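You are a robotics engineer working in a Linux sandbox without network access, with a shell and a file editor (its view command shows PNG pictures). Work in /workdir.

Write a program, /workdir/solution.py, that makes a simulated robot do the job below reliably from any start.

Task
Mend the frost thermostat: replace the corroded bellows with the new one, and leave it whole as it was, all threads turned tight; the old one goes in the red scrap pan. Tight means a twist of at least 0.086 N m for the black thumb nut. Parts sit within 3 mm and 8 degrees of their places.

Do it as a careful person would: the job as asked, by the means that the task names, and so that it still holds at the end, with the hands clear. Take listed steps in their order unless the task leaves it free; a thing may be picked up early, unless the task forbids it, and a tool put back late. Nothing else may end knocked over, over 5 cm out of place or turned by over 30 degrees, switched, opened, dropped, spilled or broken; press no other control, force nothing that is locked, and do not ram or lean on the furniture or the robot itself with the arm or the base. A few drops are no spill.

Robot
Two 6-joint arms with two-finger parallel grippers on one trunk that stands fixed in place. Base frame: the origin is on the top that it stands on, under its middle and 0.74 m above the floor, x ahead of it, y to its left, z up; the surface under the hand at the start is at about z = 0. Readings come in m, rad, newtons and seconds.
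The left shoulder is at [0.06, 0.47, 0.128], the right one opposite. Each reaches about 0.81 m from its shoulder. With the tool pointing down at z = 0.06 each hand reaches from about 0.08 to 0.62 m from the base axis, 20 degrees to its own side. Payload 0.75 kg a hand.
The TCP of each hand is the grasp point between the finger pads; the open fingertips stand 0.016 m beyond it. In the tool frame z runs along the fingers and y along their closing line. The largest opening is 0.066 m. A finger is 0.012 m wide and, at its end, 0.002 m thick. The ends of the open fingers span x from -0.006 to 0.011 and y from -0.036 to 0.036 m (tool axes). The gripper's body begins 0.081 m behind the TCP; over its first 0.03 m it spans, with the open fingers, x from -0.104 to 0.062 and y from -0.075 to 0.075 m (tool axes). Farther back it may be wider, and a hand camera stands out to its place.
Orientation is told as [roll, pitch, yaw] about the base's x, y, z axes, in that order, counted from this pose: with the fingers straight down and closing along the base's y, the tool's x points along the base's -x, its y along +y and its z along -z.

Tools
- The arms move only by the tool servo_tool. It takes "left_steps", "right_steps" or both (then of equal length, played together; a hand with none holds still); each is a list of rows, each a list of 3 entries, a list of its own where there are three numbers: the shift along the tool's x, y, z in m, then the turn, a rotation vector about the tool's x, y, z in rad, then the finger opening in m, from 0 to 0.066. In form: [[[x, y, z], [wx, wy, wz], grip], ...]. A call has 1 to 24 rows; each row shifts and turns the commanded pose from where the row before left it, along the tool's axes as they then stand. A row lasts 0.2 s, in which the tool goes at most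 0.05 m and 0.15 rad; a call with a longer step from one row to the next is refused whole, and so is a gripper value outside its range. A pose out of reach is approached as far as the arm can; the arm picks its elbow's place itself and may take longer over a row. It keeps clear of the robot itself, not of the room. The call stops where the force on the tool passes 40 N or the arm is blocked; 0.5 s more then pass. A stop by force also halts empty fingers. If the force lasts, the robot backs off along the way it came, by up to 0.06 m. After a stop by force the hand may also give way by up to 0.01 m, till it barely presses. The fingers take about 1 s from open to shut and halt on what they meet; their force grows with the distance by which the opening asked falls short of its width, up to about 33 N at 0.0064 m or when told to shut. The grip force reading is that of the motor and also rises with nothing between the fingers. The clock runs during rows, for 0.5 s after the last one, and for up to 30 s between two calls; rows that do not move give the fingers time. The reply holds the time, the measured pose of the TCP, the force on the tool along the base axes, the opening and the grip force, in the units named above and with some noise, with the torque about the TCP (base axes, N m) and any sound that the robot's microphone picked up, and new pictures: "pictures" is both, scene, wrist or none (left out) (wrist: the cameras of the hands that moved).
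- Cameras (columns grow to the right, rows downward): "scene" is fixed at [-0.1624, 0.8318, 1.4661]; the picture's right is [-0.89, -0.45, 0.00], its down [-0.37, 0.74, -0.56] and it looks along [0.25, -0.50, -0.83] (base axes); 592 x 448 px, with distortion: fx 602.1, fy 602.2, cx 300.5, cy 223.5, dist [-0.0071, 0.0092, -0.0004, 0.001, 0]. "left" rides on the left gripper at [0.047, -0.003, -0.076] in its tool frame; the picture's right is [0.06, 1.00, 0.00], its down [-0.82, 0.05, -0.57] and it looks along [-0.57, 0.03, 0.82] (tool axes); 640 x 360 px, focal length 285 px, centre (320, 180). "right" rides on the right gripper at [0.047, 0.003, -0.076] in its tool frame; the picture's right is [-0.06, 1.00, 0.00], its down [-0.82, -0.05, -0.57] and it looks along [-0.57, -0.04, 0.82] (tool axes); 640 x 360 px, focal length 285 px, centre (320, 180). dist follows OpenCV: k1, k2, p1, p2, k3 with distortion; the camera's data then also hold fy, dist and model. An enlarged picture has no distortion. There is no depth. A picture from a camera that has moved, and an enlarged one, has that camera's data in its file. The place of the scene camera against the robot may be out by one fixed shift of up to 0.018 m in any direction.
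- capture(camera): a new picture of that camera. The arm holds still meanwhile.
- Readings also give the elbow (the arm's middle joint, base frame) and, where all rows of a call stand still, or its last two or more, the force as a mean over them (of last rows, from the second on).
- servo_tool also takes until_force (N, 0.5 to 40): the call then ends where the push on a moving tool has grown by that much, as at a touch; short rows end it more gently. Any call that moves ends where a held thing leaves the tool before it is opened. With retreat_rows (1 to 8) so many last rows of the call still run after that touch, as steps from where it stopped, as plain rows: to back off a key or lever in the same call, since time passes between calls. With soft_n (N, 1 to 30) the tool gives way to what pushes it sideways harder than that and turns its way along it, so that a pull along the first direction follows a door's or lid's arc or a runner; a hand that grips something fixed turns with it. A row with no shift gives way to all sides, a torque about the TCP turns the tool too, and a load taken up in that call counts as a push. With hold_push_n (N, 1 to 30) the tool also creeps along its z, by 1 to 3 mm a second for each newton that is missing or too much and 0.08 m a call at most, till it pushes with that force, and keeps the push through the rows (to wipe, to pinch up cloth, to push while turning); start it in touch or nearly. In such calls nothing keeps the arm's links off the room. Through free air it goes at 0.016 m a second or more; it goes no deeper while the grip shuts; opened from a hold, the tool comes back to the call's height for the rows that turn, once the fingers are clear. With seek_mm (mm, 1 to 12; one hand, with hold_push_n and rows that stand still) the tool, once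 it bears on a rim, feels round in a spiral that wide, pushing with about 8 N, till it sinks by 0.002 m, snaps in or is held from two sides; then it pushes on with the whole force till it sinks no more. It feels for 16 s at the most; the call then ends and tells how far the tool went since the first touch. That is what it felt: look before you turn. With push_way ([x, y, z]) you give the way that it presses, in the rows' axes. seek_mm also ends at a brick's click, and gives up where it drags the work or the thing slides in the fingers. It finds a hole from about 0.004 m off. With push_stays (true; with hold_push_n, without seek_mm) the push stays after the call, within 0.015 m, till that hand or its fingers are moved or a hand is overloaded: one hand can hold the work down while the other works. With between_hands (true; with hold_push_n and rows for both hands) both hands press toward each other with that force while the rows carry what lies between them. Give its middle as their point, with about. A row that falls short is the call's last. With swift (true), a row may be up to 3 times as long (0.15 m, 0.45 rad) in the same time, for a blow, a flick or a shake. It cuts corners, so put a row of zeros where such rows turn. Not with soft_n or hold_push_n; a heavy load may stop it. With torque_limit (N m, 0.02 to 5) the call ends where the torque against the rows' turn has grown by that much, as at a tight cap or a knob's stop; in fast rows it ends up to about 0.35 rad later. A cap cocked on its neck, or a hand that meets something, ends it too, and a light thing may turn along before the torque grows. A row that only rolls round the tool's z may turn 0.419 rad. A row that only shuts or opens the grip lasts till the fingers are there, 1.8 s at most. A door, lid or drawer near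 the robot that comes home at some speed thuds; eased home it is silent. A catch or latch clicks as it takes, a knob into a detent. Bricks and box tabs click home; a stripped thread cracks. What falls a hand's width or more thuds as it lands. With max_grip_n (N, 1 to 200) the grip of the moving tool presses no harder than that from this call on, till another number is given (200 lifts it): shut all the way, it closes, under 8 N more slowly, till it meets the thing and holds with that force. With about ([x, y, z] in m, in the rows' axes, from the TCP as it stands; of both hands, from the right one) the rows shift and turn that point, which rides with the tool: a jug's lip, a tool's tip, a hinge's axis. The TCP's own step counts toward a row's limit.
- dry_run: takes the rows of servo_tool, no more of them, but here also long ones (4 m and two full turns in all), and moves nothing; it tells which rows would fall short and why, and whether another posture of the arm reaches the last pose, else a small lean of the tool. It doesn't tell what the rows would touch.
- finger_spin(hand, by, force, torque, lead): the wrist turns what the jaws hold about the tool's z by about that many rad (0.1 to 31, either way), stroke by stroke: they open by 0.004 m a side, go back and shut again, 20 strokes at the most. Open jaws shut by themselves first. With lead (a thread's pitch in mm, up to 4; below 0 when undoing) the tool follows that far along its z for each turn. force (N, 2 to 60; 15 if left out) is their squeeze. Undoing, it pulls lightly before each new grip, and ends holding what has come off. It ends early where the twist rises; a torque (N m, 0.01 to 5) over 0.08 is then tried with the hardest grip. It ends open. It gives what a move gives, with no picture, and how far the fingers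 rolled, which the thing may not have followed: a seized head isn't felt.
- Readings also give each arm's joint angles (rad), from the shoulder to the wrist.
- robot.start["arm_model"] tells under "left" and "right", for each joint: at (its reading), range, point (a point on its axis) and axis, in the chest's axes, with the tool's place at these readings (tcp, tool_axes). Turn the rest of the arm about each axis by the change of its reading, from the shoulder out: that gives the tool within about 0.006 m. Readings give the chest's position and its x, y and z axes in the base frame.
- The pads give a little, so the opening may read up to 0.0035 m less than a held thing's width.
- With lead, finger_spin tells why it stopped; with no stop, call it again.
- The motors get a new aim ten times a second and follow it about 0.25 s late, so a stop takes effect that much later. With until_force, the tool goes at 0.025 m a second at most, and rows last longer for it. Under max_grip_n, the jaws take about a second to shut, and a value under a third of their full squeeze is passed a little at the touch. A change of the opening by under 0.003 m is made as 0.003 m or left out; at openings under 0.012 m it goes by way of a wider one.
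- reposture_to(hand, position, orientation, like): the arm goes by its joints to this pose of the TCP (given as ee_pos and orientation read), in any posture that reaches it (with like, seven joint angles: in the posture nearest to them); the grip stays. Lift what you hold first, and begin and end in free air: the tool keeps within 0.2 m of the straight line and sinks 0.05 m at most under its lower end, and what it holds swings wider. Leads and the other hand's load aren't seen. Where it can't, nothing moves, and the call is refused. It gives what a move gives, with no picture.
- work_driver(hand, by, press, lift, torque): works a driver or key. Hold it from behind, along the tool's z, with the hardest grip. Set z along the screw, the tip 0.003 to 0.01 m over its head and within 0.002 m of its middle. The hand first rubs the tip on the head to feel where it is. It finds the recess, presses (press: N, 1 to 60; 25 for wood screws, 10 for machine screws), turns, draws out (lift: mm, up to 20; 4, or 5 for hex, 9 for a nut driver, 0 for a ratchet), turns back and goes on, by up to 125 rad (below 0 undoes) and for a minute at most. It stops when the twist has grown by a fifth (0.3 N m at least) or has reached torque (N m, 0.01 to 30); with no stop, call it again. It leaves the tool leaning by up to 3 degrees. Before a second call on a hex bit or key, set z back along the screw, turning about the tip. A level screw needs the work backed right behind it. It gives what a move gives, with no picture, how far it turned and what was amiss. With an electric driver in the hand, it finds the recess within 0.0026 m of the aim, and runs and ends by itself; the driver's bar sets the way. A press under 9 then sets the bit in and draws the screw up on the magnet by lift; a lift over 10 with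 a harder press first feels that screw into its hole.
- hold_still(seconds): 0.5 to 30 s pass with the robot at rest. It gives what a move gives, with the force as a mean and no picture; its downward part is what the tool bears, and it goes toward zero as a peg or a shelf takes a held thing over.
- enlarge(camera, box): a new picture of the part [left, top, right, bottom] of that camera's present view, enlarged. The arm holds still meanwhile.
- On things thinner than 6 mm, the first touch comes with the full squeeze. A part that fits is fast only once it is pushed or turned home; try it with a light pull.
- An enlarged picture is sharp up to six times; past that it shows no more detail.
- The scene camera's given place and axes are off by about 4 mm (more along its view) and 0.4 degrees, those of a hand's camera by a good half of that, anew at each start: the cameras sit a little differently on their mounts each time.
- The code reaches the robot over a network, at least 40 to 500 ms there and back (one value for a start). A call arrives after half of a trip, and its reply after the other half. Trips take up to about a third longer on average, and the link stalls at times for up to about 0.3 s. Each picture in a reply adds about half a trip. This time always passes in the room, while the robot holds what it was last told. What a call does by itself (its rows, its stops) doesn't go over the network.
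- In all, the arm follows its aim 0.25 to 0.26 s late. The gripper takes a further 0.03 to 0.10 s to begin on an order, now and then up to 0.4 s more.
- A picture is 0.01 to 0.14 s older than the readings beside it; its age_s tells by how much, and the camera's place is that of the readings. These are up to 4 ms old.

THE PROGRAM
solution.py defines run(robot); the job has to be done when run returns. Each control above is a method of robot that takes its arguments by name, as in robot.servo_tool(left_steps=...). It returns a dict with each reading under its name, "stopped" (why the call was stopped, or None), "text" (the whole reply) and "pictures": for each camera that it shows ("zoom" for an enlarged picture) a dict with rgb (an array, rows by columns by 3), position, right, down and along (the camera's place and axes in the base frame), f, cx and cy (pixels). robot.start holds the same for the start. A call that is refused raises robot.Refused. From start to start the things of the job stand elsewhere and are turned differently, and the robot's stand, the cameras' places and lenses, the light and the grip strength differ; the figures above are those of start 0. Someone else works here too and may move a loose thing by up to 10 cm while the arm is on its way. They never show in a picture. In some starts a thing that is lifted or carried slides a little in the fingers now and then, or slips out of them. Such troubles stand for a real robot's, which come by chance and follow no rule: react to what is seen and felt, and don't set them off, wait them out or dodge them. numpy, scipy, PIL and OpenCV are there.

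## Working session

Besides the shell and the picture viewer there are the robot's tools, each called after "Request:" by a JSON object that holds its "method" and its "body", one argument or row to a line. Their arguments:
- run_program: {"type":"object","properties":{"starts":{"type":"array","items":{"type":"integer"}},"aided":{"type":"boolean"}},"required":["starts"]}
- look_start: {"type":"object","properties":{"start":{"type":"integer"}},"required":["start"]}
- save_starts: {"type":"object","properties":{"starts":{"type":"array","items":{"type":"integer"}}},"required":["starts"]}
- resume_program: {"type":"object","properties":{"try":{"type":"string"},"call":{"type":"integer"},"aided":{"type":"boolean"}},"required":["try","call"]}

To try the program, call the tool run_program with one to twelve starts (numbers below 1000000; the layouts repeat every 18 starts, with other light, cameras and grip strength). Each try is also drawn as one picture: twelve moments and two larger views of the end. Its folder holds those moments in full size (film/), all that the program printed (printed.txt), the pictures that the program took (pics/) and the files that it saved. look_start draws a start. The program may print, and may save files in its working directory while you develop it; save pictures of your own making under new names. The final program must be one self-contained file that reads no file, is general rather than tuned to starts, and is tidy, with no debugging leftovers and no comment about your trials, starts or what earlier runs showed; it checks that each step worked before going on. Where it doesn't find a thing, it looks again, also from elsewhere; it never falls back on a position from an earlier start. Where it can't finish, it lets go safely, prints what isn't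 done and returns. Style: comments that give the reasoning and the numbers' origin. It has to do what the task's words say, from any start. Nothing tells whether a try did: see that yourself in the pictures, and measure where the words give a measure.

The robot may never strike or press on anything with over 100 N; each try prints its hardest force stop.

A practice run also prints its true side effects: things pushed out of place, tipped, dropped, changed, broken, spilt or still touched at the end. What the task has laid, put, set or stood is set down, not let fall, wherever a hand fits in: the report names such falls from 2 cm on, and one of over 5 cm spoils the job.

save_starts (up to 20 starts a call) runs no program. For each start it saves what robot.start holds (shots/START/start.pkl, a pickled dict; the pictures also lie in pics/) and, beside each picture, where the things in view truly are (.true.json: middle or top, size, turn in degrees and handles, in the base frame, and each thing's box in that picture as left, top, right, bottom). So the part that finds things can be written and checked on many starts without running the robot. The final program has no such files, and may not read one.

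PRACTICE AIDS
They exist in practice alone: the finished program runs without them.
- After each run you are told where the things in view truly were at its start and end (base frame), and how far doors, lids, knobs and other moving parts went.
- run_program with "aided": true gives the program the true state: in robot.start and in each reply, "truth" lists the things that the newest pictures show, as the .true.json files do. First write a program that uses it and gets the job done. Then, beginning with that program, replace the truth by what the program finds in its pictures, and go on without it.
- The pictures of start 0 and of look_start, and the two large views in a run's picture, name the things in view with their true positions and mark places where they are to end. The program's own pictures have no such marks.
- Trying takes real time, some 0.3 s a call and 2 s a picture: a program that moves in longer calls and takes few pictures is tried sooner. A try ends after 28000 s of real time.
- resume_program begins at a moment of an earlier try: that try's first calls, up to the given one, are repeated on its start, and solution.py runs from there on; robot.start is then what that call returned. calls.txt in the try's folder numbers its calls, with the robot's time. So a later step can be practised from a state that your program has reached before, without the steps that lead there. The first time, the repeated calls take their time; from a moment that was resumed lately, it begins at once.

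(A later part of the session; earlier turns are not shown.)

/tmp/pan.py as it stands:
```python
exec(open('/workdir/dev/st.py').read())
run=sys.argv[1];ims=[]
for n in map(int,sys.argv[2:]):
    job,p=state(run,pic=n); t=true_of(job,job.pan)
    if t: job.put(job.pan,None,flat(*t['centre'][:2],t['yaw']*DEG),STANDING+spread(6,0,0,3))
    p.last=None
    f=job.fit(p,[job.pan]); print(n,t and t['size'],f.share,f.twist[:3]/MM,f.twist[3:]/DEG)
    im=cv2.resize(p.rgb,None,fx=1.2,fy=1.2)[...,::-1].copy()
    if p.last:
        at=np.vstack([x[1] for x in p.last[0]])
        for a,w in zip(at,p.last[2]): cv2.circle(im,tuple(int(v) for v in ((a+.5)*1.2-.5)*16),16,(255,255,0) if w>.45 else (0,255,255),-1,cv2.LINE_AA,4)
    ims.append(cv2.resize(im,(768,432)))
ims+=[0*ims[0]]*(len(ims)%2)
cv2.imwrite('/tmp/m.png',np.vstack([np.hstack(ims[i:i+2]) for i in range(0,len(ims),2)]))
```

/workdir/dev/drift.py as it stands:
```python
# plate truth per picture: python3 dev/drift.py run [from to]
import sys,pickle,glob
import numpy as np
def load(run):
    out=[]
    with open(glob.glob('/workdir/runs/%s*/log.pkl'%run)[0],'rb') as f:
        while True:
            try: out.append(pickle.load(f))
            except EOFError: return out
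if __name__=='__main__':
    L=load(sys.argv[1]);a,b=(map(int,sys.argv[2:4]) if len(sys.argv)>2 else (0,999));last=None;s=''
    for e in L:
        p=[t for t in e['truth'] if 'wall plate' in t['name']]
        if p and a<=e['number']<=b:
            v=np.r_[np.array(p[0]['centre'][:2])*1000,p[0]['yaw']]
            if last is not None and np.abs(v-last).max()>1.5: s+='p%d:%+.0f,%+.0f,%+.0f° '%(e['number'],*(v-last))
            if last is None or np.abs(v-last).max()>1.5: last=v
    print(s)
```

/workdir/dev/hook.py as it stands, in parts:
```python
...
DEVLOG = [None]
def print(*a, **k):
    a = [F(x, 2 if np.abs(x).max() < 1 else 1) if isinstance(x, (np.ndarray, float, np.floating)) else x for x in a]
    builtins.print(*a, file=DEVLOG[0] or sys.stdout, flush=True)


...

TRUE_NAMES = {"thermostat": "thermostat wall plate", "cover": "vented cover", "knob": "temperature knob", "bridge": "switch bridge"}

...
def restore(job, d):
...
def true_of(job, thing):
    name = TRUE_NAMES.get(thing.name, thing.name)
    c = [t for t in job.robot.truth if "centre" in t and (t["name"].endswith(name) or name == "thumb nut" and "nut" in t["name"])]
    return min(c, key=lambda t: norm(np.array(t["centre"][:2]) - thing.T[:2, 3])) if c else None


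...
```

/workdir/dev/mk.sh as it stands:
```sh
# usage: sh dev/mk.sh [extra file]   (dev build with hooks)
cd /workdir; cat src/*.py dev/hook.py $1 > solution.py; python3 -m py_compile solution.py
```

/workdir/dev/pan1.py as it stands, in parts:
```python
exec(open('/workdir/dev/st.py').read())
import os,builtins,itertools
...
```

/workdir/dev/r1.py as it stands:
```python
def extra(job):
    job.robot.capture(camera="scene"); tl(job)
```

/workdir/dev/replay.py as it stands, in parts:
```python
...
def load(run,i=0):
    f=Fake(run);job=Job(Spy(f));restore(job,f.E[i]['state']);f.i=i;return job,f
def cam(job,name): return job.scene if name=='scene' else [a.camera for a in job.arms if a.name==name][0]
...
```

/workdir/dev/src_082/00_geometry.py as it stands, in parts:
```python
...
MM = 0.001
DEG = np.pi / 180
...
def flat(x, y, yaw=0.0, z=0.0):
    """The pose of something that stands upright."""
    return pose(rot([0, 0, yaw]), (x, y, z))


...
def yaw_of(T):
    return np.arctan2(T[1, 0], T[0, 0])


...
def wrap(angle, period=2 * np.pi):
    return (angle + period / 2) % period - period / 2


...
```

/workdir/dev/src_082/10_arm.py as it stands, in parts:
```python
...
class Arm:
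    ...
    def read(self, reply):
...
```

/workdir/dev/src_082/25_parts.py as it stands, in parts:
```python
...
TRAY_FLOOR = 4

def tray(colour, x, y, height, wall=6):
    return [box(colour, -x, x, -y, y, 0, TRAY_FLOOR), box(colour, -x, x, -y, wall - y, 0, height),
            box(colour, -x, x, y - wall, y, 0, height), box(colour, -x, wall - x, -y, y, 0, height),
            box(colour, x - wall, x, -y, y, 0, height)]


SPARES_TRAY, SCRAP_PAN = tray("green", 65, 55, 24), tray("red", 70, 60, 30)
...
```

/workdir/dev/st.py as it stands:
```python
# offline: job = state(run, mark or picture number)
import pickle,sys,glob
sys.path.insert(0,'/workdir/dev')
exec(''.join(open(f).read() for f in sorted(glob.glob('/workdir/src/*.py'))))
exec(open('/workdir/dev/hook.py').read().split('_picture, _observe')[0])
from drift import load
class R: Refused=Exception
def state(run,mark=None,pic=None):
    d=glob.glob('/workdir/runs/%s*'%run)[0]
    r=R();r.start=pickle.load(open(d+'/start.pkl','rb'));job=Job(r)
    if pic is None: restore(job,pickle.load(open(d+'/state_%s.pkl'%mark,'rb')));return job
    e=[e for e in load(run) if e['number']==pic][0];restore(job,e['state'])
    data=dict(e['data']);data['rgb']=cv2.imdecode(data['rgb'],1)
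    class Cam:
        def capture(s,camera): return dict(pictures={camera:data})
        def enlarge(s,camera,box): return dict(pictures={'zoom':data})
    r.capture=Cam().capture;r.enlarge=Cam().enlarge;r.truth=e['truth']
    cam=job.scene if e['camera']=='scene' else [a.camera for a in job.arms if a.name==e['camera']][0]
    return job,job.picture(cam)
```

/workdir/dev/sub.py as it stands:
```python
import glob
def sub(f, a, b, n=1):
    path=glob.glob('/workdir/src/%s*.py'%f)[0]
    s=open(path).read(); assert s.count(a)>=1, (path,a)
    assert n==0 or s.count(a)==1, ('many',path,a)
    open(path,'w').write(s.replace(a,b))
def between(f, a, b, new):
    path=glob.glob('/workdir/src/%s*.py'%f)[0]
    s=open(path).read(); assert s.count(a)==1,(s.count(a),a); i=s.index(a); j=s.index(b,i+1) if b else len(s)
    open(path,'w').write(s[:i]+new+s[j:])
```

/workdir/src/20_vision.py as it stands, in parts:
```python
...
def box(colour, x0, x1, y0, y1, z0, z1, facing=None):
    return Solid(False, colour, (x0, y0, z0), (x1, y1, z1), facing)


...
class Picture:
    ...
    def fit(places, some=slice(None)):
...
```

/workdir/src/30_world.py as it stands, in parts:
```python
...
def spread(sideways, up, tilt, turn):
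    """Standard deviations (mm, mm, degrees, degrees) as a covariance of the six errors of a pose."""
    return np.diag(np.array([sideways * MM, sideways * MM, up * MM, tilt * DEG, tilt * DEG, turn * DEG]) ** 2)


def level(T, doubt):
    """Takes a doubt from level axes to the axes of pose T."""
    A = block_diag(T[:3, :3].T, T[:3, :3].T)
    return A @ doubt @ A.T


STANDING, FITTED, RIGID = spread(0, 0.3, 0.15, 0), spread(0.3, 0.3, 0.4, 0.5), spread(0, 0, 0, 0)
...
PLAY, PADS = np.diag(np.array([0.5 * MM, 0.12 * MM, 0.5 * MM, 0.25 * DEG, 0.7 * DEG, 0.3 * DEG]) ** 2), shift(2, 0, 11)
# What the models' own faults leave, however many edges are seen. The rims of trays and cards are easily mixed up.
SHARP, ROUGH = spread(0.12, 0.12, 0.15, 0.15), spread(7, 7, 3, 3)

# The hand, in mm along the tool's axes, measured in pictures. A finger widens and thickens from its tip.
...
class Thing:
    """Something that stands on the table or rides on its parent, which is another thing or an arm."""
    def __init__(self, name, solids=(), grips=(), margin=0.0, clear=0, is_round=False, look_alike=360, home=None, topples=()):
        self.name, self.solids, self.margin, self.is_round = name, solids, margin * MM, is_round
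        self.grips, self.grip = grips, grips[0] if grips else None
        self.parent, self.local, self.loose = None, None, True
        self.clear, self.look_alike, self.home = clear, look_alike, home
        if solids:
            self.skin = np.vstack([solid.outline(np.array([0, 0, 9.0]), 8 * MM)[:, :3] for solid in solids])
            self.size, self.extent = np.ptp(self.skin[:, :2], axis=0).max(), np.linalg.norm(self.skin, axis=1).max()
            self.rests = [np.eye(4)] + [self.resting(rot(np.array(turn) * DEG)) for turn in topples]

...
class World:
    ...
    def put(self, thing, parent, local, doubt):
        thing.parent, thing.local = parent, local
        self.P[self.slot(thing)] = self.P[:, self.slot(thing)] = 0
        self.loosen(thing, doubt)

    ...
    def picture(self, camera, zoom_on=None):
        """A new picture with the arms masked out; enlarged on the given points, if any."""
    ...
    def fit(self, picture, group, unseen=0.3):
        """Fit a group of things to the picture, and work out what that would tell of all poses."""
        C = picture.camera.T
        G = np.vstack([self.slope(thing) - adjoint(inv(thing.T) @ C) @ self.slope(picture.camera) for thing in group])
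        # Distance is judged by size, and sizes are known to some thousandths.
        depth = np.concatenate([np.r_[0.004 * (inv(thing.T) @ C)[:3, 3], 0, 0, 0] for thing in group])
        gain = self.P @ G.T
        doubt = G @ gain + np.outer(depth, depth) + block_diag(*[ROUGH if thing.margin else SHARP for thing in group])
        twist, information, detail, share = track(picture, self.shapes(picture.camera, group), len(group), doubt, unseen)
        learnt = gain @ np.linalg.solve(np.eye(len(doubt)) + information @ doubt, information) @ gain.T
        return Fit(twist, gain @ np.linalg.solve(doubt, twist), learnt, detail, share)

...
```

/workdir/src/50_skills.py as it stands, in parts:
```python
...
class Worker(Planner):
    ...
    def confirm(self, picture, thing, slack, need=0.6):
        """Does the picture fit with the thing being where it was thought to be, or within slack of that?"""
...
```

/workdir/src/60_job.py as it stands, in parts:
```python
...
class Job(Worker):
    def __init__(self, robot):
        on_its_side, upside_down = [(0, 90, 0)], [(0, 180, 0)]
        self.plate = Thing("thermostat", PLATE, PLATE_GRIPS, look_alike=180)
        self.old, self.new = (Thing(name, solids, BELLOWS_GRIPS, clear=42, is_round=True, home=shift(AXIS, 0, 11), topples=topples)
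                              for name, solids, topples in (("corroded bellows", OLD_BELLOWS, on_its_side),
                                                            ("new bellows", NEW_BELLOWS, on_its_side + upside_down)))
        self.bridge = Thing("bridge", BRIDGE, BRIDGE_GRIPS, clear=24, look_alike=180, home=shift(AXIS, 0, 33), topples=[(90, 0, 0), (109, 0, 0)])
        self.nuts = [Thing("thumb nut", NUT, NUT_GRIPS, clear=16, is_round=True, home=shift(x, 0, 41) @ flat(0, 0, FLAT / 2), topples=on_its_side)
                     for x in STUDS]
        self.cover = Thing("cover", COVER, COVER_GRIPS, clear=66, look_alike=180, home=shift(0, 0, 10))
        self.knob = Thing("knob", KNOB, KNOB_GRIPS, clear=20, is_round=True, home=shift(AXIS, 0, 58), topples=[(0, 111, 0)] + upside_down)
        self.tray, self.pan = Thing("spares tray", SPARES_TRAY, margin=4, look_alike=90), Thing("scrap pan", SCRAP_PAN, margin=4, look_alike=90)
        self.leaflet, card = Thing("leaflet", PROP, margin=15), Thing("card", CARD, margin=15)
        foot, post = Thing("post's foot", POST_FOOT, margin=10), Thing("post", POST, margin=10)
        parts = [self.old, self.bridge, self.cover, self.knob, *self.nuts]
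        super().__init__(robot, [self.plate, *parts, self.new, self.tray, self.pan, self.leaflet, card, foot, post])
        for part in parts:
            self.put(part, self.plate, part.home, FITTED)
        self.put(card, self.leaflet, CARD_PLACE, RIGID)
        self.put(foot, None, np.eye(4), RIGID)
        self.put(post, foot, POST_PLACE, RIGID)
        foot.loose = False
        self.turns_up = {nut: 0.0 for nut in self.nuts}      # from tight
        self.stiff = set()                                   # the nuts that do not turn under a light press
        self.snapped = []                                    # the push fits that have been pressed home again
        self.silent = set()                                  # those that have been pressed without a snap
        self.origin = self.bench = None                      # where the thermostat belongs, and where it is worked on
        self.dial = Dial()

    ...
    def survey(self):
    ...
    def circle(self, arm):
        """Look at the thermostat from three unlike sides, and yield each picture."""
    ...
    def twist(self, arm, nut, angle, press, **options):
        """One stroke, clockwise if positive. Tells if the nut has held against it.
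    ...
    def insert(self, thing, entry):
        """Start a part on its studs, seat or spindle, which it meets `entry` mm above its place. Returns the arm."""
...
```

```bash
cd /workdir; cat > /tmp/ed.py <<'EOF'
import sys; sys.path.insert(0,'/workdir/dev')
from sub import *
sub('25','''def tray(colour, x, y, height, wall=6):
    return [box(colour, -x, x, -y, y, 0, TRAY_FLOOR), box(colour, -x, x, -y, wall - y, 0, height),
            box(colour, -x, x, y - wall, y, 0, height), box(colour, -x, wall - x, -y, y, 0, height),
            box(colour, x - wall, x, -y, y, 0, height)]
''','''def tray(colour, x, y, height):
    """A floor, four walls, and a lip round their top; walls and lip are 4 mm thick."""
    def frame(out, z0, z1):
        return [box(colour, *xs, *ys, z0, z1) for xs, ys in (((-x - out, x + out), (-y - out, 4 - y)), ((-x - out, x + out), (y - 4, y + out)),
                                                             ((-x - out, 4 - x), (-y - out, y + out)), ((x - 4, x + out), (-y - out, y + out)))]

    return [box(colour, -x, x, -y, y, 0, TRAY_FLOOR)] + frame(0, 0, height - 4) + frame(4, height - 4, height)
''')
sub('60','''SPARES_TRAY, margin=4, look_alike=90), Thing("scrap pan", SCRAP_PAN, margin=4,''','''SPARES_TRAY, margin=2, look_alike=90), Thing("scrap pan", SCRAP_PAN, margin=2,''')
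EOF
python3 /tmp/ed.py; python3 /tmp/pan.py 082_start625 75 77 78 79 81 84; cat dev/sv.py dev/kall.sh; cat dev/replay.py | head -30
```

```text
75 [0.14, 0.12, 0.03] 0.03 5.9,6.9,10.6 0.05,0.20,0.16
77 [0.14, 0.12, 0.03] 0.02 5.6,7.2,11.1 -0.23,0.48,0.14
78 [0.14, 0.12, 0.03] 0.97 1.7,2.3,1.1 -0.31,0.05,-0.19
79 [0.14, 0.12, 0.03] 0.95 1.9,2.2,-0.0 -0.40,0.11,-0.25
81 [0.14, 0.12, 0.03] 0.74 3.0,3.2,0.7 -0.73,-0.44,-0.64
84 [0.14, 0.12, 0.03] 0.97 4.2,3.3,-0.5 0.01,-0.11,0.11
exec(open('/workdir/dev/replay.py').read())
for run in sys.argv[1:]:
    run=os.path.basename(run);s=int(run.split('start')[1]);job,f=load(run);d=layout(s%18);DEVLOG[0]=open('/tmp/rp/dev%d.txt'%s,'w')
    if s%18!=10: d.update(layout(s%18+18))
    else: d['spares tray']=dict(centre=[-.006,.287],yaw=-57)
    def stride(*a,**k):
        for i,arm in enumerate(job.arms): st=f.E[f.i]['state']['nodes'][i];arm.q,arm.width=st['q'],st['width']
    for a in job.arms: a.stride=stride
    t=time.time()
    try: job.survey()
    except IndexError: pass
    out='%3d %2d'%(s,f.i)
    for th,n,per in ((job.plate,'vented cover',360),(job.tray,'spares tray',180),(job.pan,'scrap pan',180),(job.leaflet,'leaflet',360)):
        if th.local is None: out+=' | %-14s'%'none';continue
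        T=th.T
        if n in d: Tt=flat(*d[n]['centre'][:2],d[n]['yaw']*DEG)@shift(y=-30 if n=='leaflet' else 0);out+=' | %4.0f %4.0f %4.0f'%(*(T-Tt)[:2,3]*1000,wrap(yaw_of(T)-yaw_of(Tt),per*DEG)/DEG)
        else: out+=' |*%4.0f %4.0f %4.0f'%(*T[:2,3]*1000,yaw_of(T)/DEG)
    builtins.print(out,'%.0fs'%(time.time()-t),[l.split()[1][:4] for l in open('/tmp/rp/dev%d.txt'%s) if l.startswith('leaflet')])
cd /workdir; export OMP_NUM_THREADS=1; (python3 dev/kin.py 0 1 2 3 4 5 6 7 8 > /tmp/k0.txt 2>&1 &  python3 dev/kin.py 9 10 11 12 13 14 15 16 17 > /tmp/k1.txt 2>&1; wait); cat /tmp/k0.txt /tmp/k1.txt | sed "s/ | /|/g" | cut -c1-${W:-420}
import pickle,sys,os,glob
sys.path.insert(0,'/workdir/dev');from lay import layout
exec(open('/workdir/solution.py').read())
def entries(run):
    out=[]
    with open(f'/workdir/runs/{run}/log.pkl','rb') as f:
        while True:
            try: e=pickle.load(f)
            except EOFError: return out
            e['data']['rgb']=cv2.imdecode(e['data']['rgb'],cv2.IMREAD_UNCHANGED);out.append(e)
class Fake:
    Refused=Exception
    def __init__(s,run): s.start=pickle.load(open(f'/workdir/runs/{run}/start.pkl','rb'));s.E=entries(run);s.i=0
    def capture(s,camera,**k):
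        e=s.E[s.i];s.i+=1;return dict(pictures={camera:e['data'],'zoom':e['data']},text='',truth=e['truth'])
    enlarge=capture
def load(run,i=0):
    f=Fake(run);job=Job(Spy(f));restore(job,f.E[i]['state']);f.i=i;return job,f
def cam(job,name): return job.scene if name=='scene' else [a.camera for a in job.arms if a.name==name][0]
os.makedirs('/tmp/rp',exist_ok=True);os.chdir('/tmp/rp')
```

View /tmp/m.png

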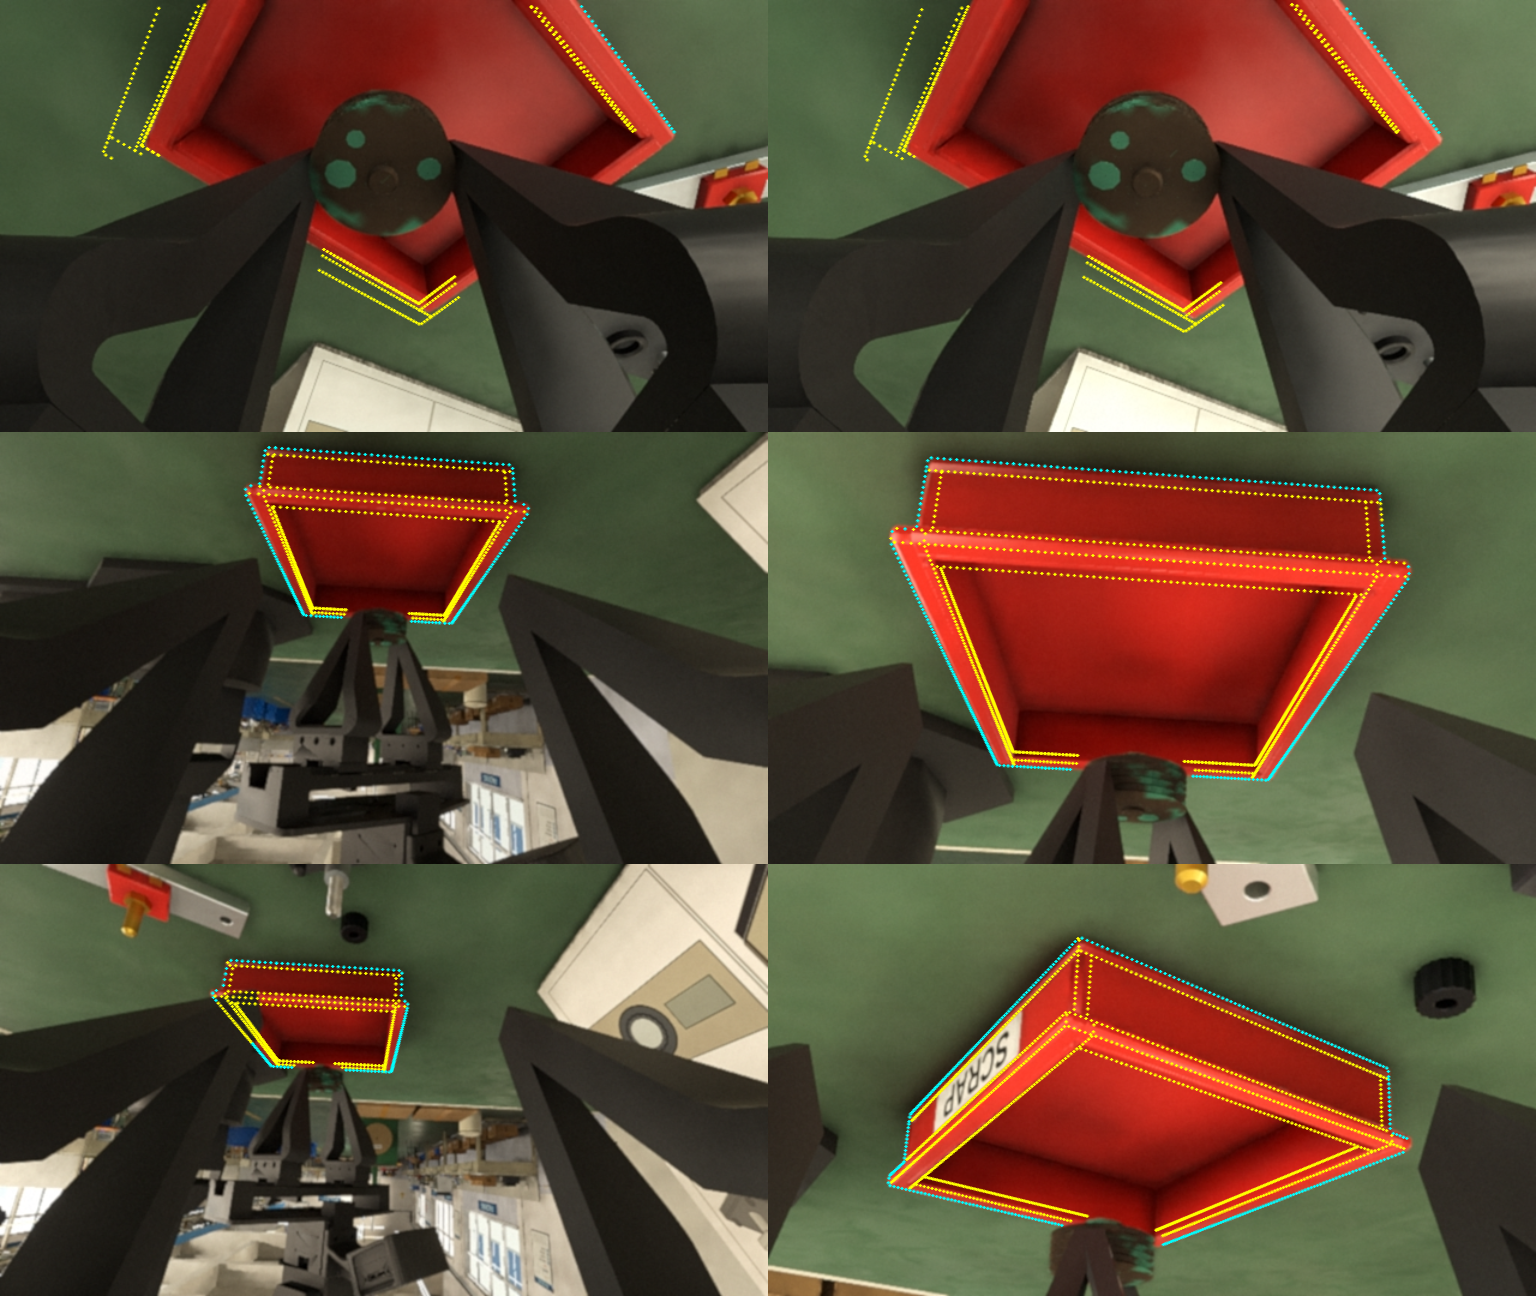

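```bash
cd /workdir; cat > /tmp/ed.py <<'EOF'
import sys; sys.path.insert(0,'/workdir/dev')
from sub import *
sub('30','''# What the models' own faults leave, however many edges are seen. The rims of trays and cards are easily mixed up.
SHARP, ROUGH = spread(0.12, 0.12, 0.15, 0.15), spread(7, 7, 3, 3)
''','')
sub('30','''        self.clear, self.look_alike, self.home = clear, look_alike, home
''','''        self.clear, self.look_alike, self.home = clear, look_alike, home
        # What the model's own faults leave, however many edges are seen. A rough model is also given a margin of room.
        self.faults = spread(*np.maximum([0.12, 0.12, 0.15, 0.15], margin * np.array([0.5, 0.5, 0.2, 0.2])))
''')
sub('30','''block_diag(*[ROUGH if thing.margin else SHARP for thing in group])''','''block_diag(*[thing.faults for thing in group])''')
EOF
python3 /tmp/ed.py; grep -n "ROUGH\|SHARP" src/*.py dev/hook.py dev/kin*.py; sh dev/mk.sh dev/r1.py
cat > dev/sv3.py <<'EOF'
# replay a run's survey pictures with the present code; then its close looks at tray and pan
exec(open('/workdir/dev/replay.py').read())
for run in sys.argv[1:]:
    run=os.path.basename(run);job,f=load(run);DEVLOG[0]=open('/tmp/rp/dev_%s.txt'%run,'w')
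    text=open('/workdir/runs/%s/dev.txt'%run).read()
    tr={}
    for e in f.E[:14]:
        for t in e['truth']: tr[t['name'].replace('red ','')]=t
    def stride(*a,**k):
        for i,arm in enumerate(job.arms): st=f.E[f.i]['state']['nodes'][i];arm.q,arm.width=st['q'],st['width']
    for a in job.arms: a.stride=stride
    t0=time.time()
    try: job.survey()
    except Exception as x: builtins.print(run,'EXC',repr(x)[:80])
    out='%s %2d'%(run,f.i)
    for th,n,per in ((job.plate,'vented cover',360),(job.tray,'spares tray',180),(job.pan,'scrap pan',180)):
        if th.local is None: out+=' | %-14s'%'none';continue
        T=th.T
        if n in tr: Tt=flat(*tr[n]['centre'][:2],tr[n]['yaw']*DEG);out+=' | %4.0f %4.0f %4.0f'%(*(T-Tt)[:2,3]*1000,wrap(yaw_of(T)-yaw_of(Tt),per*DEG)/DEG)
        else: out+=' |*%4.0f %4.0f %4.0f'%(*T[:2,3]*1000,yaw_of(T)/DEG)
    import re
    mine={k:getattr(job,k).local for k in ('plate','tray','pan')}
    s0=pickle.load(open('/workdir/runs/%s/state_1.pkl'%run,'rb'));restore(job,s0)
    old=''.join(' %4.0f %4.0f %4.0f |'%(*(th.T[:2,3]-tr[n]['centre'][:2])*1000,wrap(yaw_of(th.T)-tr[n]['yaw']*DEG,np.pi)/DEG) for th,n in ((job.tray,'spares tray'),(job.pan,'scrap pan')) if n in tr)
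    seen=[]
    for n,k in dict((int(a),b) for a,b in re.findall(r'p(\d+) c\d+ [lr] (pan|tray) ',text)).items():
        e=f.E[n-1]
        if n<8 or e['zoom'] or mine[k] is None: continue
        restore(job,e['state']);f.i=n-1;th=getattr(job,k)
        job.put(th,None,mine[k],STANDING+spread(2,0,0,.7))
        p=job.picture(cam(job,e['camera']));ok=job.confirm(p,th,level(th.T,spread(6,0,0,5)));seen.append('%s%d:%.2f%s'%(k[0],n,job.share,'' if ok else '!'))
    builtins.print(out,' old',old,'%.0fs'%(time.time()-t0),' '.join(seen),flush=True)
EOF
export OMP_NUM_THREADS=1; (timeout 570 python3 dev/sv3.py runs/082_* 2>&1 | tail -20) & (timeout 570 python3 dev/sv3.py runs/070_* 2>&1 | tail -20); wait
```

```text
082_start612  3 |   -8   -5   -0 |   -7   -5    1 |   -7   -3    0  old   -14    3    0 |   -5   -2    1 | 6s t12:0.98 p79:0.98
082_start614  3 |   13  -26   -1 |   -6   -3   -1 |  -16   -2    0  old   -12   -6    0 |  -10   -3    0 | 6s t10:0.97 p77:0.10!
082_start617  3 |   -7   -3    0 |   -7   -5    0 |   -5   -2    0  old   -10   -6    0 |  -10   -4    0 | 7s t10:0.98 p73:0.96
082_start618  3 |    6   -4   -0 |    7   -2   -0 |    8   -7    0  old     3    3   -0 |   -1  -10    2 | 5s t10:0.98 p75:0.98
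082_start620  3 |  -13    7   -1 |   -6    7   -2 |  -13    7   -0  old    -2    1   -2 |   -4    4   -0 | 6s t12:0.95 p82:0.61
082_start622  3 |  -18   27    1 |    9    2   -1 |    5    3    0  old    -5    5    0 |   -7   21    3 | 6s t10:0.99 p85:0.98
082_start624  3 |   -3    5    1 |   -2    3    0 |   -3    5    0  old    -0    9   -1 |    1   19   89 | 6s t10:0.97 p74:0.45!
082_start625  3 |    0    1    0 |   -2   -1   -0 |    1    3    0  old    -4   -7   -1 |   -2  -11   89 | 6s t12:0.96 p75:0.85 p85:0.94
082_start626 11 |    3   -1   -0 |    7    1   -0 |    3    1   -1  old    -1   -5    0 |   -1    5   -0 | 12s t10:0.98 p72:0.98
082_start627  3 |  -10   -6    0 |  -12   -9    1 |   -9   -3    0  old    -7   -8   -1 |   -5   -4    1 | 6s t10:0.97 p78:0.92
082_start628  3 |   -5   -1    0 |   -6   -5    0 |   -4    2    0  old   -18   -3   -0 |   -8    8   -1 | 6s t14:0.97 p77:0.94
082_start629  5 |   -2   -0    0 |   -4   -2   -0 |   -2   -2   -1  old   -12   14    1 |  -12   15   86 | 7s t12:0.96 p88:0.96 p91:0.98
070_start402  9 |    4   -4   -0 |    5   -9   -1 |    8   -6   -0  old     5    4   -1 |    8   -4    0 | 8s t8:0.96 p9:0.93 t16:0.96 p80:0.19!
070_start403  3 |   -7   -2   -0 |   -7   -5   -0 |   -7    3   -1  old    -7   -3   -1 |   -9   -2    0 | 6s t10:0.98 p75:0.98
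070_start405  9 |    7   -5    0 |    8   -1   -1 |    9   -9   -0  old     6   -2   -0 |   12  -19  -90 | 9s p8:0.93 t9:0.97 p11:0.94 p10:0.96 t18:0.98 p82:0.98
070_start408  9 |    0    0    0 |    4   -1   -0 |    1    1    0  old     4    1   -0 |    3    0   90 | 8s t8:0.96 p9:0.82 t16:0.98 p81:0.98 p84:0.98
070_start409  3 |    3    3   -0 |    3    1   -1 |    2    5    0  old    -2    1   -1 |    1   12    1 | 6s t10:0.98 p78:0.94 p81:0.96
070_start410  3 |    2   -0    0 |    3   -2   -0 |    3    0    0  old     7    1   -1 |    5    8   -1 | 6s p8:0.97 p9:0.97 t16:0.96 p80:0.98
070_start412  3 |   -4   -3   -0 |   -2   -6    0 |   -5   -1   -0  old    -5   -9    0 |   -7   -4    0 | 7s t10:0.98 p71:0.96
070_start413 11 |   -5    0    0 |   -3    2   -0 |   -4   -1   -0  old    11   20  -86 |   12   14   -1 | 10s t10:0.98 p84:0.96
070_start414  5 |    3   -8   -1 |   -3   -0    2 |    2   -6    0  old    -5    1    0 |   -0    1    0 | 8s t12:0.98 p78:0.98
070_start415  3 |   -0   -2   -1 |    2   -2   -0 |   -1    0   -0  old     3   -7    0 |    1   12   90 | 6s t10:0.98 p76:0.94 p82:0.96
070_start418  3 |   -3    4    0 |   -2    3    1 |   -1    5    0  old     1   -0    0 |   -2    9   -0 | 7s t10:0.96 p95:0.98 p98:0.98
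```

```bash
cd /workdir; for s in 614 622; do echo == $s; head -24 runs/082_start$s/dev.txt | cut -c1-150 | grep -v rank; echo -- new; cut -c1-150 /tmp/rp/dev_082_start$s.txt | grep -v rank | head -16; done
```

```text
== 614
MARK 0 call 0 t 0
STEP 0 find the things real 0
  p1 c7 s thermo 0.93 n=106 d=1.0,-13.2,18.3 0.3 e -23,4,0 -1
  p1 c7 s thermo 0.93 n=106 d=0.1,-1.7,1.9 0.1 e -25,2,0 -1
  p2 c7 l thermo 0.86 n=86 d=3.7,19.1,-6.4 1.3 e -12,2,0 -1
  p3 c7 r thermo 0.92 n=122 d=-17.6,1.8,21.3 4.0 e -12,-3,0 -0
  p1 c7 s tray 0.83 n=105 d=-8.5,-0.1,-1.9 1.3 e -9,-2,-0 4
  p1 c7 s tray 0.80 n=101 d=-1.7,3.6,-2.1 2.4 e -5,-3,-0 2
  p2 c7 l tray 0.79 n=110 d=4.0,-4.1,0.4 1.5 e -9,-3,-0 0
  p1 c7 s pan 0.80 n=155 d=5.9,-1.4,-2.3 0.1 e -10,-4,-0 -180
  p1 c7 s pan 0.81 n=155 d=0.3,-0.5,-0.9 0.0 e -10,-4,-0 -180
  p2 c7 l pan 0.74 n=100 d=-0.2,-4.0,-1.9 0.2 e -8,-6,-0 -180
  p3 c7 r pan 0.78 n=212 d=3.6,0.0,-0.5 0.3 e -8,-2,-0 -180
  p1 c7 s leafle 0.93 n=116 d=-13.0,29.4,1.1 0.1 
  p2 c7 l leafle 0.86 n=91 d=2.8,-0.3,-1.1 0.5 
  p3 c7 r leafle 0.92 n=98 d=0.9,-1.6,0.7 0.3 
MARK 1 call 7 t 13.2
STEP 1 see them from close by real 28
-- new
  p6 c3 s thermo 0.93 n=106 d=1.0,-13.2,18.3 0.3 e -23,4,0 -1
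  p6 c3 s thermo 0.93 n=106 d=0.1,-1.7,1.9 0.1 e -25,2,0 -1
  p7 c3 l thermo 0.86 n=86 d=3.7,19.1,-6.4 1.3 e -12,2,0 -1
  p8 c3 r thermo 0.92 n=122 d=-17.6,1.8,21.3 4.0 e -12,-3,0 -0
  p7 c3 l tray 0.90 n=194 d=-1.6,-6.6,5.9 0.9 e 0,-0,0 -1
  p7 c3 l tray 0.90 n=193 d=-0.2,-0.1,0.4 0.1 e 0,-0,0 -1
  p8 c3 r pan 0.81 n=300 d=1.9,10.6,-2.1 0.5 e -16,-1,-0 180
  p6 c3 s pan 0.88 n=235 d=0.8,-8.5,0.5 0.5 e -15,-0,-0 -180
  p7 c3 l pan 0.85 n=139 d=-0.7,3.5,-2.1 0.9 e -12,-2,0 180
  p8 c3 r pan 0.79 n=300 d=0.2,0.4,-0.4 0.3 e -15,-2,-0 -180
  p6 c3 s leafle 0.93 n=118 d=-17.8,32.3,0.5 0.6 
  p7 c3 l leafle 0.86 n=97 d=3.2,1.1,-1.4 0.2 
  p8 c3 r leafle 0.92 n=98 d=-0.3,-1.6,0.0 0.4 
  p9 c4 l tray 0.97 n=455 d=-6.8,5.8,0.3 0.8 e -3,-2,0 -1
  p10 c5 r pan FAIL 0.36 n=297 d=0.0,0.0,0.0 0.0 e -16,-2,0 -180
  p10 c5 r pan FAIL 0.10 n=277 d=0.0,0.0,0.0 0.0 e -16,-2,0 -180
== 622
MARK 0 call 0 t 0
STEP 0 find the things real 0
  p1 c7 s thermo 0.88 n=129 d=-8.8,-6.8,11.3 0.2 e 2,10,0 1
  p1 c7 s thermo 0.88 n=129 d=-0.6,-0.5,0.8 0.0 e 1,11,0 1
  p2 c7 l thermo 0.72 n=24 d=12.9,4.5,7.7 2.7 e 0,9,0 0
  p1 c7 s tray 0.77 n=155 d=8.4,4.3,1.2 0.7 e 0,3,-0 -179
  p1 c7 s tray 0.81 n=155 d=0.7,-0.0,0.6 0.4 e -0,3,-0 -180
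  p1 c7 s pan 0.84 n=106 d=9.0,-2.9,1.3 0.8 e -3,18,0 2
  p1 c7 s pan 0.84 n=106 d=-0.8,-0.4,0.9 0.1 e -4,19,0 3
  p1 c7 s leafle 0.92 n=117 d=15.7,19.2,0.5 0.7 e -35,1,0 -0
  p2 c7 l leafle FAIL 0.56 n=169 d=-0.0,0.0,0.0 0.0 e -35,1,0 -0
  p3 c7 r leafle 0.62 n=187 d=-9.8,2.2,9.6 1.5 e -32,1,0 1
MARK 1 call 7 t 13.4
STEP 1 see them from close by real 33
   [8] reposture_to None | 
  p4 c10 l thermo 0.99 n=234 d=7.3,0.7,-4.8 1.1 e -6,5,-0 1
  p5 c12 l thermo 0.99 n=239 d=6.1,-2.7,0.2 0.1 e -6,2,-0 0
  p6 c15 l thermo 0.92 n=294 d=0.8,-2.1,0.7 0.3 e -6,1,-0 1
-- new
  p26 c3 s thermo 0.88 n=129 d=-8.8,-6.8,11.3 0.2 e 2,10,0 1
  p26 c3 s thermo 0.88 n=129 d=-0.6,-0.5,0.8 0.0 e 1,11,0 1
  p27 c3 l thermo 0.72 n=24 d=12.9,4.5,7.7 2.7 e 0,9,0 0
  p26 c3 s tray 0.87 n=222 d=0.1,0.1,-1.0 0.0 e 4,7,-0 179
  p26 c3 s tray 0.87 n=222 d=-0.4,-0.2,-0.6 0.0 e 4,6,-0 179
  p26 c3 s pan 0.83 n=185 d=0.3,-1.1,0.7 0.1 e -2,10,0 0
  p26 c3 s pan 0.83 n=185 d=-0.5,-0.3,0.4 0.0 e -3,11,0 0
  p28 c3 r pan 0.83 n=119 d=2.3,2.8,6.7 1.5 e 3,3,0 0
  p26 c3 s leafle 0.93 n=119 d=16.2,16.5,0.1 0.5 e -25,-7,0 -0
  p27 c3 l leafle 0.65 n=156 d=3.9,-3.8,-4.3 0.5 e -25,-11,-0 -0
  p28 c3 r leafle 0.62 n=187 d=-10.8,-1.2,-2.9 0.9 e -23,-4,-0 -0
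  p29 c4 l tray 0.99 n=426 d=4.6,12.5,1.0 0.9 e 2,1,-0 180
  p30 c5 r pan 0.98 n=294 d=2.4,-7.2,0.3 0.3 e -1,1,0 0
```

```bash
cd /workdir; cat > /tmp/ed.py <<'EOF'
import sys; sys.path.insert(0,'/workdir/dev')
from sub import *
sub('30','''margin * np.array([0.5, 0.5, 0.2, 0.2])))''','''min(margin, 7) * np.array([1, 1, 0.4, 0.4])))''')
EOF
python3 /tmp/ed.py; sh dev/mk.sh dev/r1.py; export OMP_NUM_THREADS=1; (timeout 570 python3 dev/sv3.py runs/082_* runs/063_* 2>&1 | tail -20| sed 's/ old .*| / /') & (timeout 570 python3 dev/sv3.py runs/070_* runs/064_* 2>&1 | tail -21 | sed 's/ old .*| / /'); wait
```

```text
082_start612  3 |   -9   -6   -0 |   -8   -6    1 |   -8   -4    0  6s t12:0.98 p79:0.98
082_start614  3 |   22  -28   -1 |    1   -4   -1 |   -3   -4   -0  6s t10:0.97 p77:0.95
082_start617  3 |   -8   -3    0 |   -7   -6    0 |   -5   -2    0  7s t10:0.98 p73:0.96
082_start618  3 |    5   -5   -0 |    6   -2   -0 |    8   -7    0  5s t10:0.98 p75:0.96
082_start620  3 |   -5    6   -0 |   -2    7   -1 |   -6    6   -0  7s t12:0.96 p82:0.96
082_start622  3 |  -21   24    0 |    7   -2   -1 |    2   -1   -0  6s t10:0.97 p85:0.98
082_start624  3 |   -0    4    1 |    1    3    0 |    1    3    1  6s t10:0.97 p74:0.44!
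082_start625  3 |    2    0   -0 |    3   -2   -1 |    2    2   -0  7s t12:0.96 p75:0.85 p85:0.94
082_start626 11 |    1   -2   -0 |    6    1   -1 |    1    1   -0  13s t10:0.98 p72:0.98
082_start627  3 |  -11   -6    0 |  -12   -8    1 |   -9   -3    1  7s t10:0.97 p78:0.94
082_start628  3 |   -5   -3    0 |   -7   -6    0 |   -4   -0    0  7s t14:0.97 p77:0.94
082_start629  5 |   -2   -0    0 |   -4   -1   -0 |   -2   -2   -1  8s t12:0.96 p88:0.96 p91:0.98
063_start206  3 |   10  -19    1 |   -9    1   -0 |  -15    3   -0  8s t10:0.97 p72:0.22!
063_start207  9 |    8   -4    0 |    8   -1   -0 |   10   -8   -0  9s p8:0.93 t9:0.97 t11:0.96 p10:0.96 t18:0.94 p87:0.98
063_start208  3 |  -43   -2   -0 |   -7   -8    0 |   -6   -3    0  6s t10:0.99 p76:0.98 p79:0.98
063_start209  3 |    0  -12    0 |    0  -14    0 |    1   -8   -0  7s t10:0.98 p73:0.84 p76:0.96
063_start210  9 |    2    1    0 |    4   -1   -0 |    4    1    0  10s t8:0.97 p9:0.83 t16:0.96 p81:0.98 p84:0.98
063_start212  9 |    2   -2   -0 |    6   -1   -1 |    0    0   -1  10s p9:0.97 p8:0.96 t16:0.96 p75:0.98
063_start215  3 |   -0    0    0 |    2    2   -0 |   -0   -2   -0  7s t9:0.96 t16:0.98 t30:0.96 p31:0.94 p154:0.86
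063_start218  3 |   -2   -6   -1 |    0   -3   -1 |   -2   -2   -0  8s t12:0.98 t21:0.98 p84:0.97
070_start402  9 |    3   -4   -0 |    4   -4   -1 |    6   -5   -0  8s t8:0.93 p9:0.93 t16:0.98 p80:0.98
070_start403  3 |   -7    1   -1 |   -7   -1   -1 |   -7    4   -1  6s t10:0.98 p75:0.53!
070_start405  9 |    6   -5    0 |    7   -2   -0 |    8   -9   -0  9s p8:0.84 t9:0.97 p11:0.94 p10:0.96 t18:0.98 p82:0.98
070_start408  9 |    1    0    0 |    5   -1   -0 |    1   -0    0  8s t8:0.96 p9:0.82 t16:0.99 p81:0.98 p84:0.91
070_start409  3 |    1    4   -0 |    1    1   -1 |    1    6    0  6s t10:0.98 p78:0.43! p81:0.96
070_start410  3 |    1   -1    0 |    3   -2   -1 |    2    1    0  6s p8:0.97 p9:0.97 t16:0.96 p80:0.98
070_start412  3 |   -7   -2    0 |   -3   -8   -0 |  -11   -1    0  7s t10:0.98 p71:0.96
070_start413 11 |   -5    0    0 |   -3    1   -0 |   -4   -1   -0  11s t10:0.98 p84:0.96
070_start414  5 |   -5    3   -0 |   -4    1    1 |   -4    1    0  9s t12:0.99 p78:0.98
070_start415  3 |   -1   -2   -1 |    2   -1   -0 |   -2    1   -0  6s t10:0.98 p76:0.94 p82:0.96
070_start418  3 |   -4    6    0 |   -3    5    1 |   -2    7    0  8s t10:0.96 p95:0.42! p98:0.43!
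064_start306  3 |   -4   -3   -0 |   -4   -3    1 |   -4   -3    0  7s t10:0.64 p76:0.98
064_start307  3 |   -3    1   -0 |   -3   -1    0 |   -4    2    0  7s t10:0.98 p82:0.85 p94:0.98
064_start309  3 |   -7    2    1 |   -9    2    0 |   -6    4    0  6s t10:0.98
064_start311  3 |   -5   -5   -0 |   -5   -6   -0 |   -6   -2   -0  7s t10:0.98 p71:0.91
064_start312  3 |   10    0   -0 |   11    1   -1 |   12   -0   -0  6s t10:0.98 p74:0.98
064_start317  3 |   -1   -8   -0 |   -1  -10    0 |   -1   -5    0  6s t10:0.98 p74:0.98
064_start319  3 |    3    1   -0 |    3   -2   -0 |    3    2    0  7s t10:0.98 t19:0.98 p83:0.96
064_start321  3 |  -14    4    1 |  -16   -2    1 |  -17    6    1  8s t10:0.97 p80:0.48! p85:0.98 t190:0.97 p191:0.99
064_start322  3 |   -3   -7   -1 |   -1  -11   -0 |   -5   -5   -0  8s t10:0.98 p73:0.74
064_start323  3 |    9    0    0 |   13    3    0 |   18  -12    0  6s t10:0.98 p84:0.47!
```

```bash
cd /workdir; cat > /tmp/pan2.py <<'EOF'
exec(open('/workdir/dev/st.py').read())
ims=[]
for a in sys.argv[1:]:
    run,n=a.split(':');n=int(n)
    job,p=state(run,pic=n); t=true_of(job,job.pan)
    L=load(run); e=[e for e in L if e['number']<n and any('wall plate' in x['name'] for x in e['truth'])][-1]
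    off=job.plate.T[:2,3]-[x for x in e['truth'] if 'wall plate' in x['name']][0]['centre'][:2]
    job.put(job.pan,None,flat(*(t['centre'][:2]+off),t['yaw']*DEG),STANDING+spread(2,0,0,.7))
    f=job.fit(p,[job.pan],.8); print(a,f.share,f.twist[:3]/MM,f.twist[3:]/DEG)
    im=cv2.resize(p.rgb,None,fx=1.2,fy=1.2)[...,::-1].copy()
    at=np.vstack([x[1] for x in p.last[0]])
    for a,w in zip(at,p.last[2]): cv2.circle(im,tuple(int(v) for v in ((a+.5)*1.2-.5)*16),16,(255,255,0) if w>.45 else (0,255,255),-1,cv2.LINE_AA,4)
    ims.append(cv2.resize(im,(768,432)))
ims+=[0*ims[0]]*(len(ims)%2)
cv2.imwrite('/tmp/m.png',np.vstack([np.hstack(ims[i:i+2]) for i in range(0,len(ims),2)]))
EOF
python3 /tmp/pan2.py 082_start624:74 070_start409:78 070_start418:95 064_start321:80 064_start323:84 070_start403:75
```

```text
082_start624:74 0.78 -6.5,4.0,-6.9 -0.14,0.61,-0.12
070_start409:78 0.94 0.21,-0.18,-0.19 -0.29,-0.07,0.20
070_start418:95 0.98 -1.5,-0.6,-1.3 -0.09,0.32,0.19
064_start321:80 0.92 -0.3,1.2,-0.6 -0.01,-0.33,-0.23
064_start323:84 0.98 -1.7,1.3,-0.4 -0.04,0.18,0.30
070_start403:75 0.96 -0.22,-0.44,-0.92 0.1,-1.0,-0.6
```

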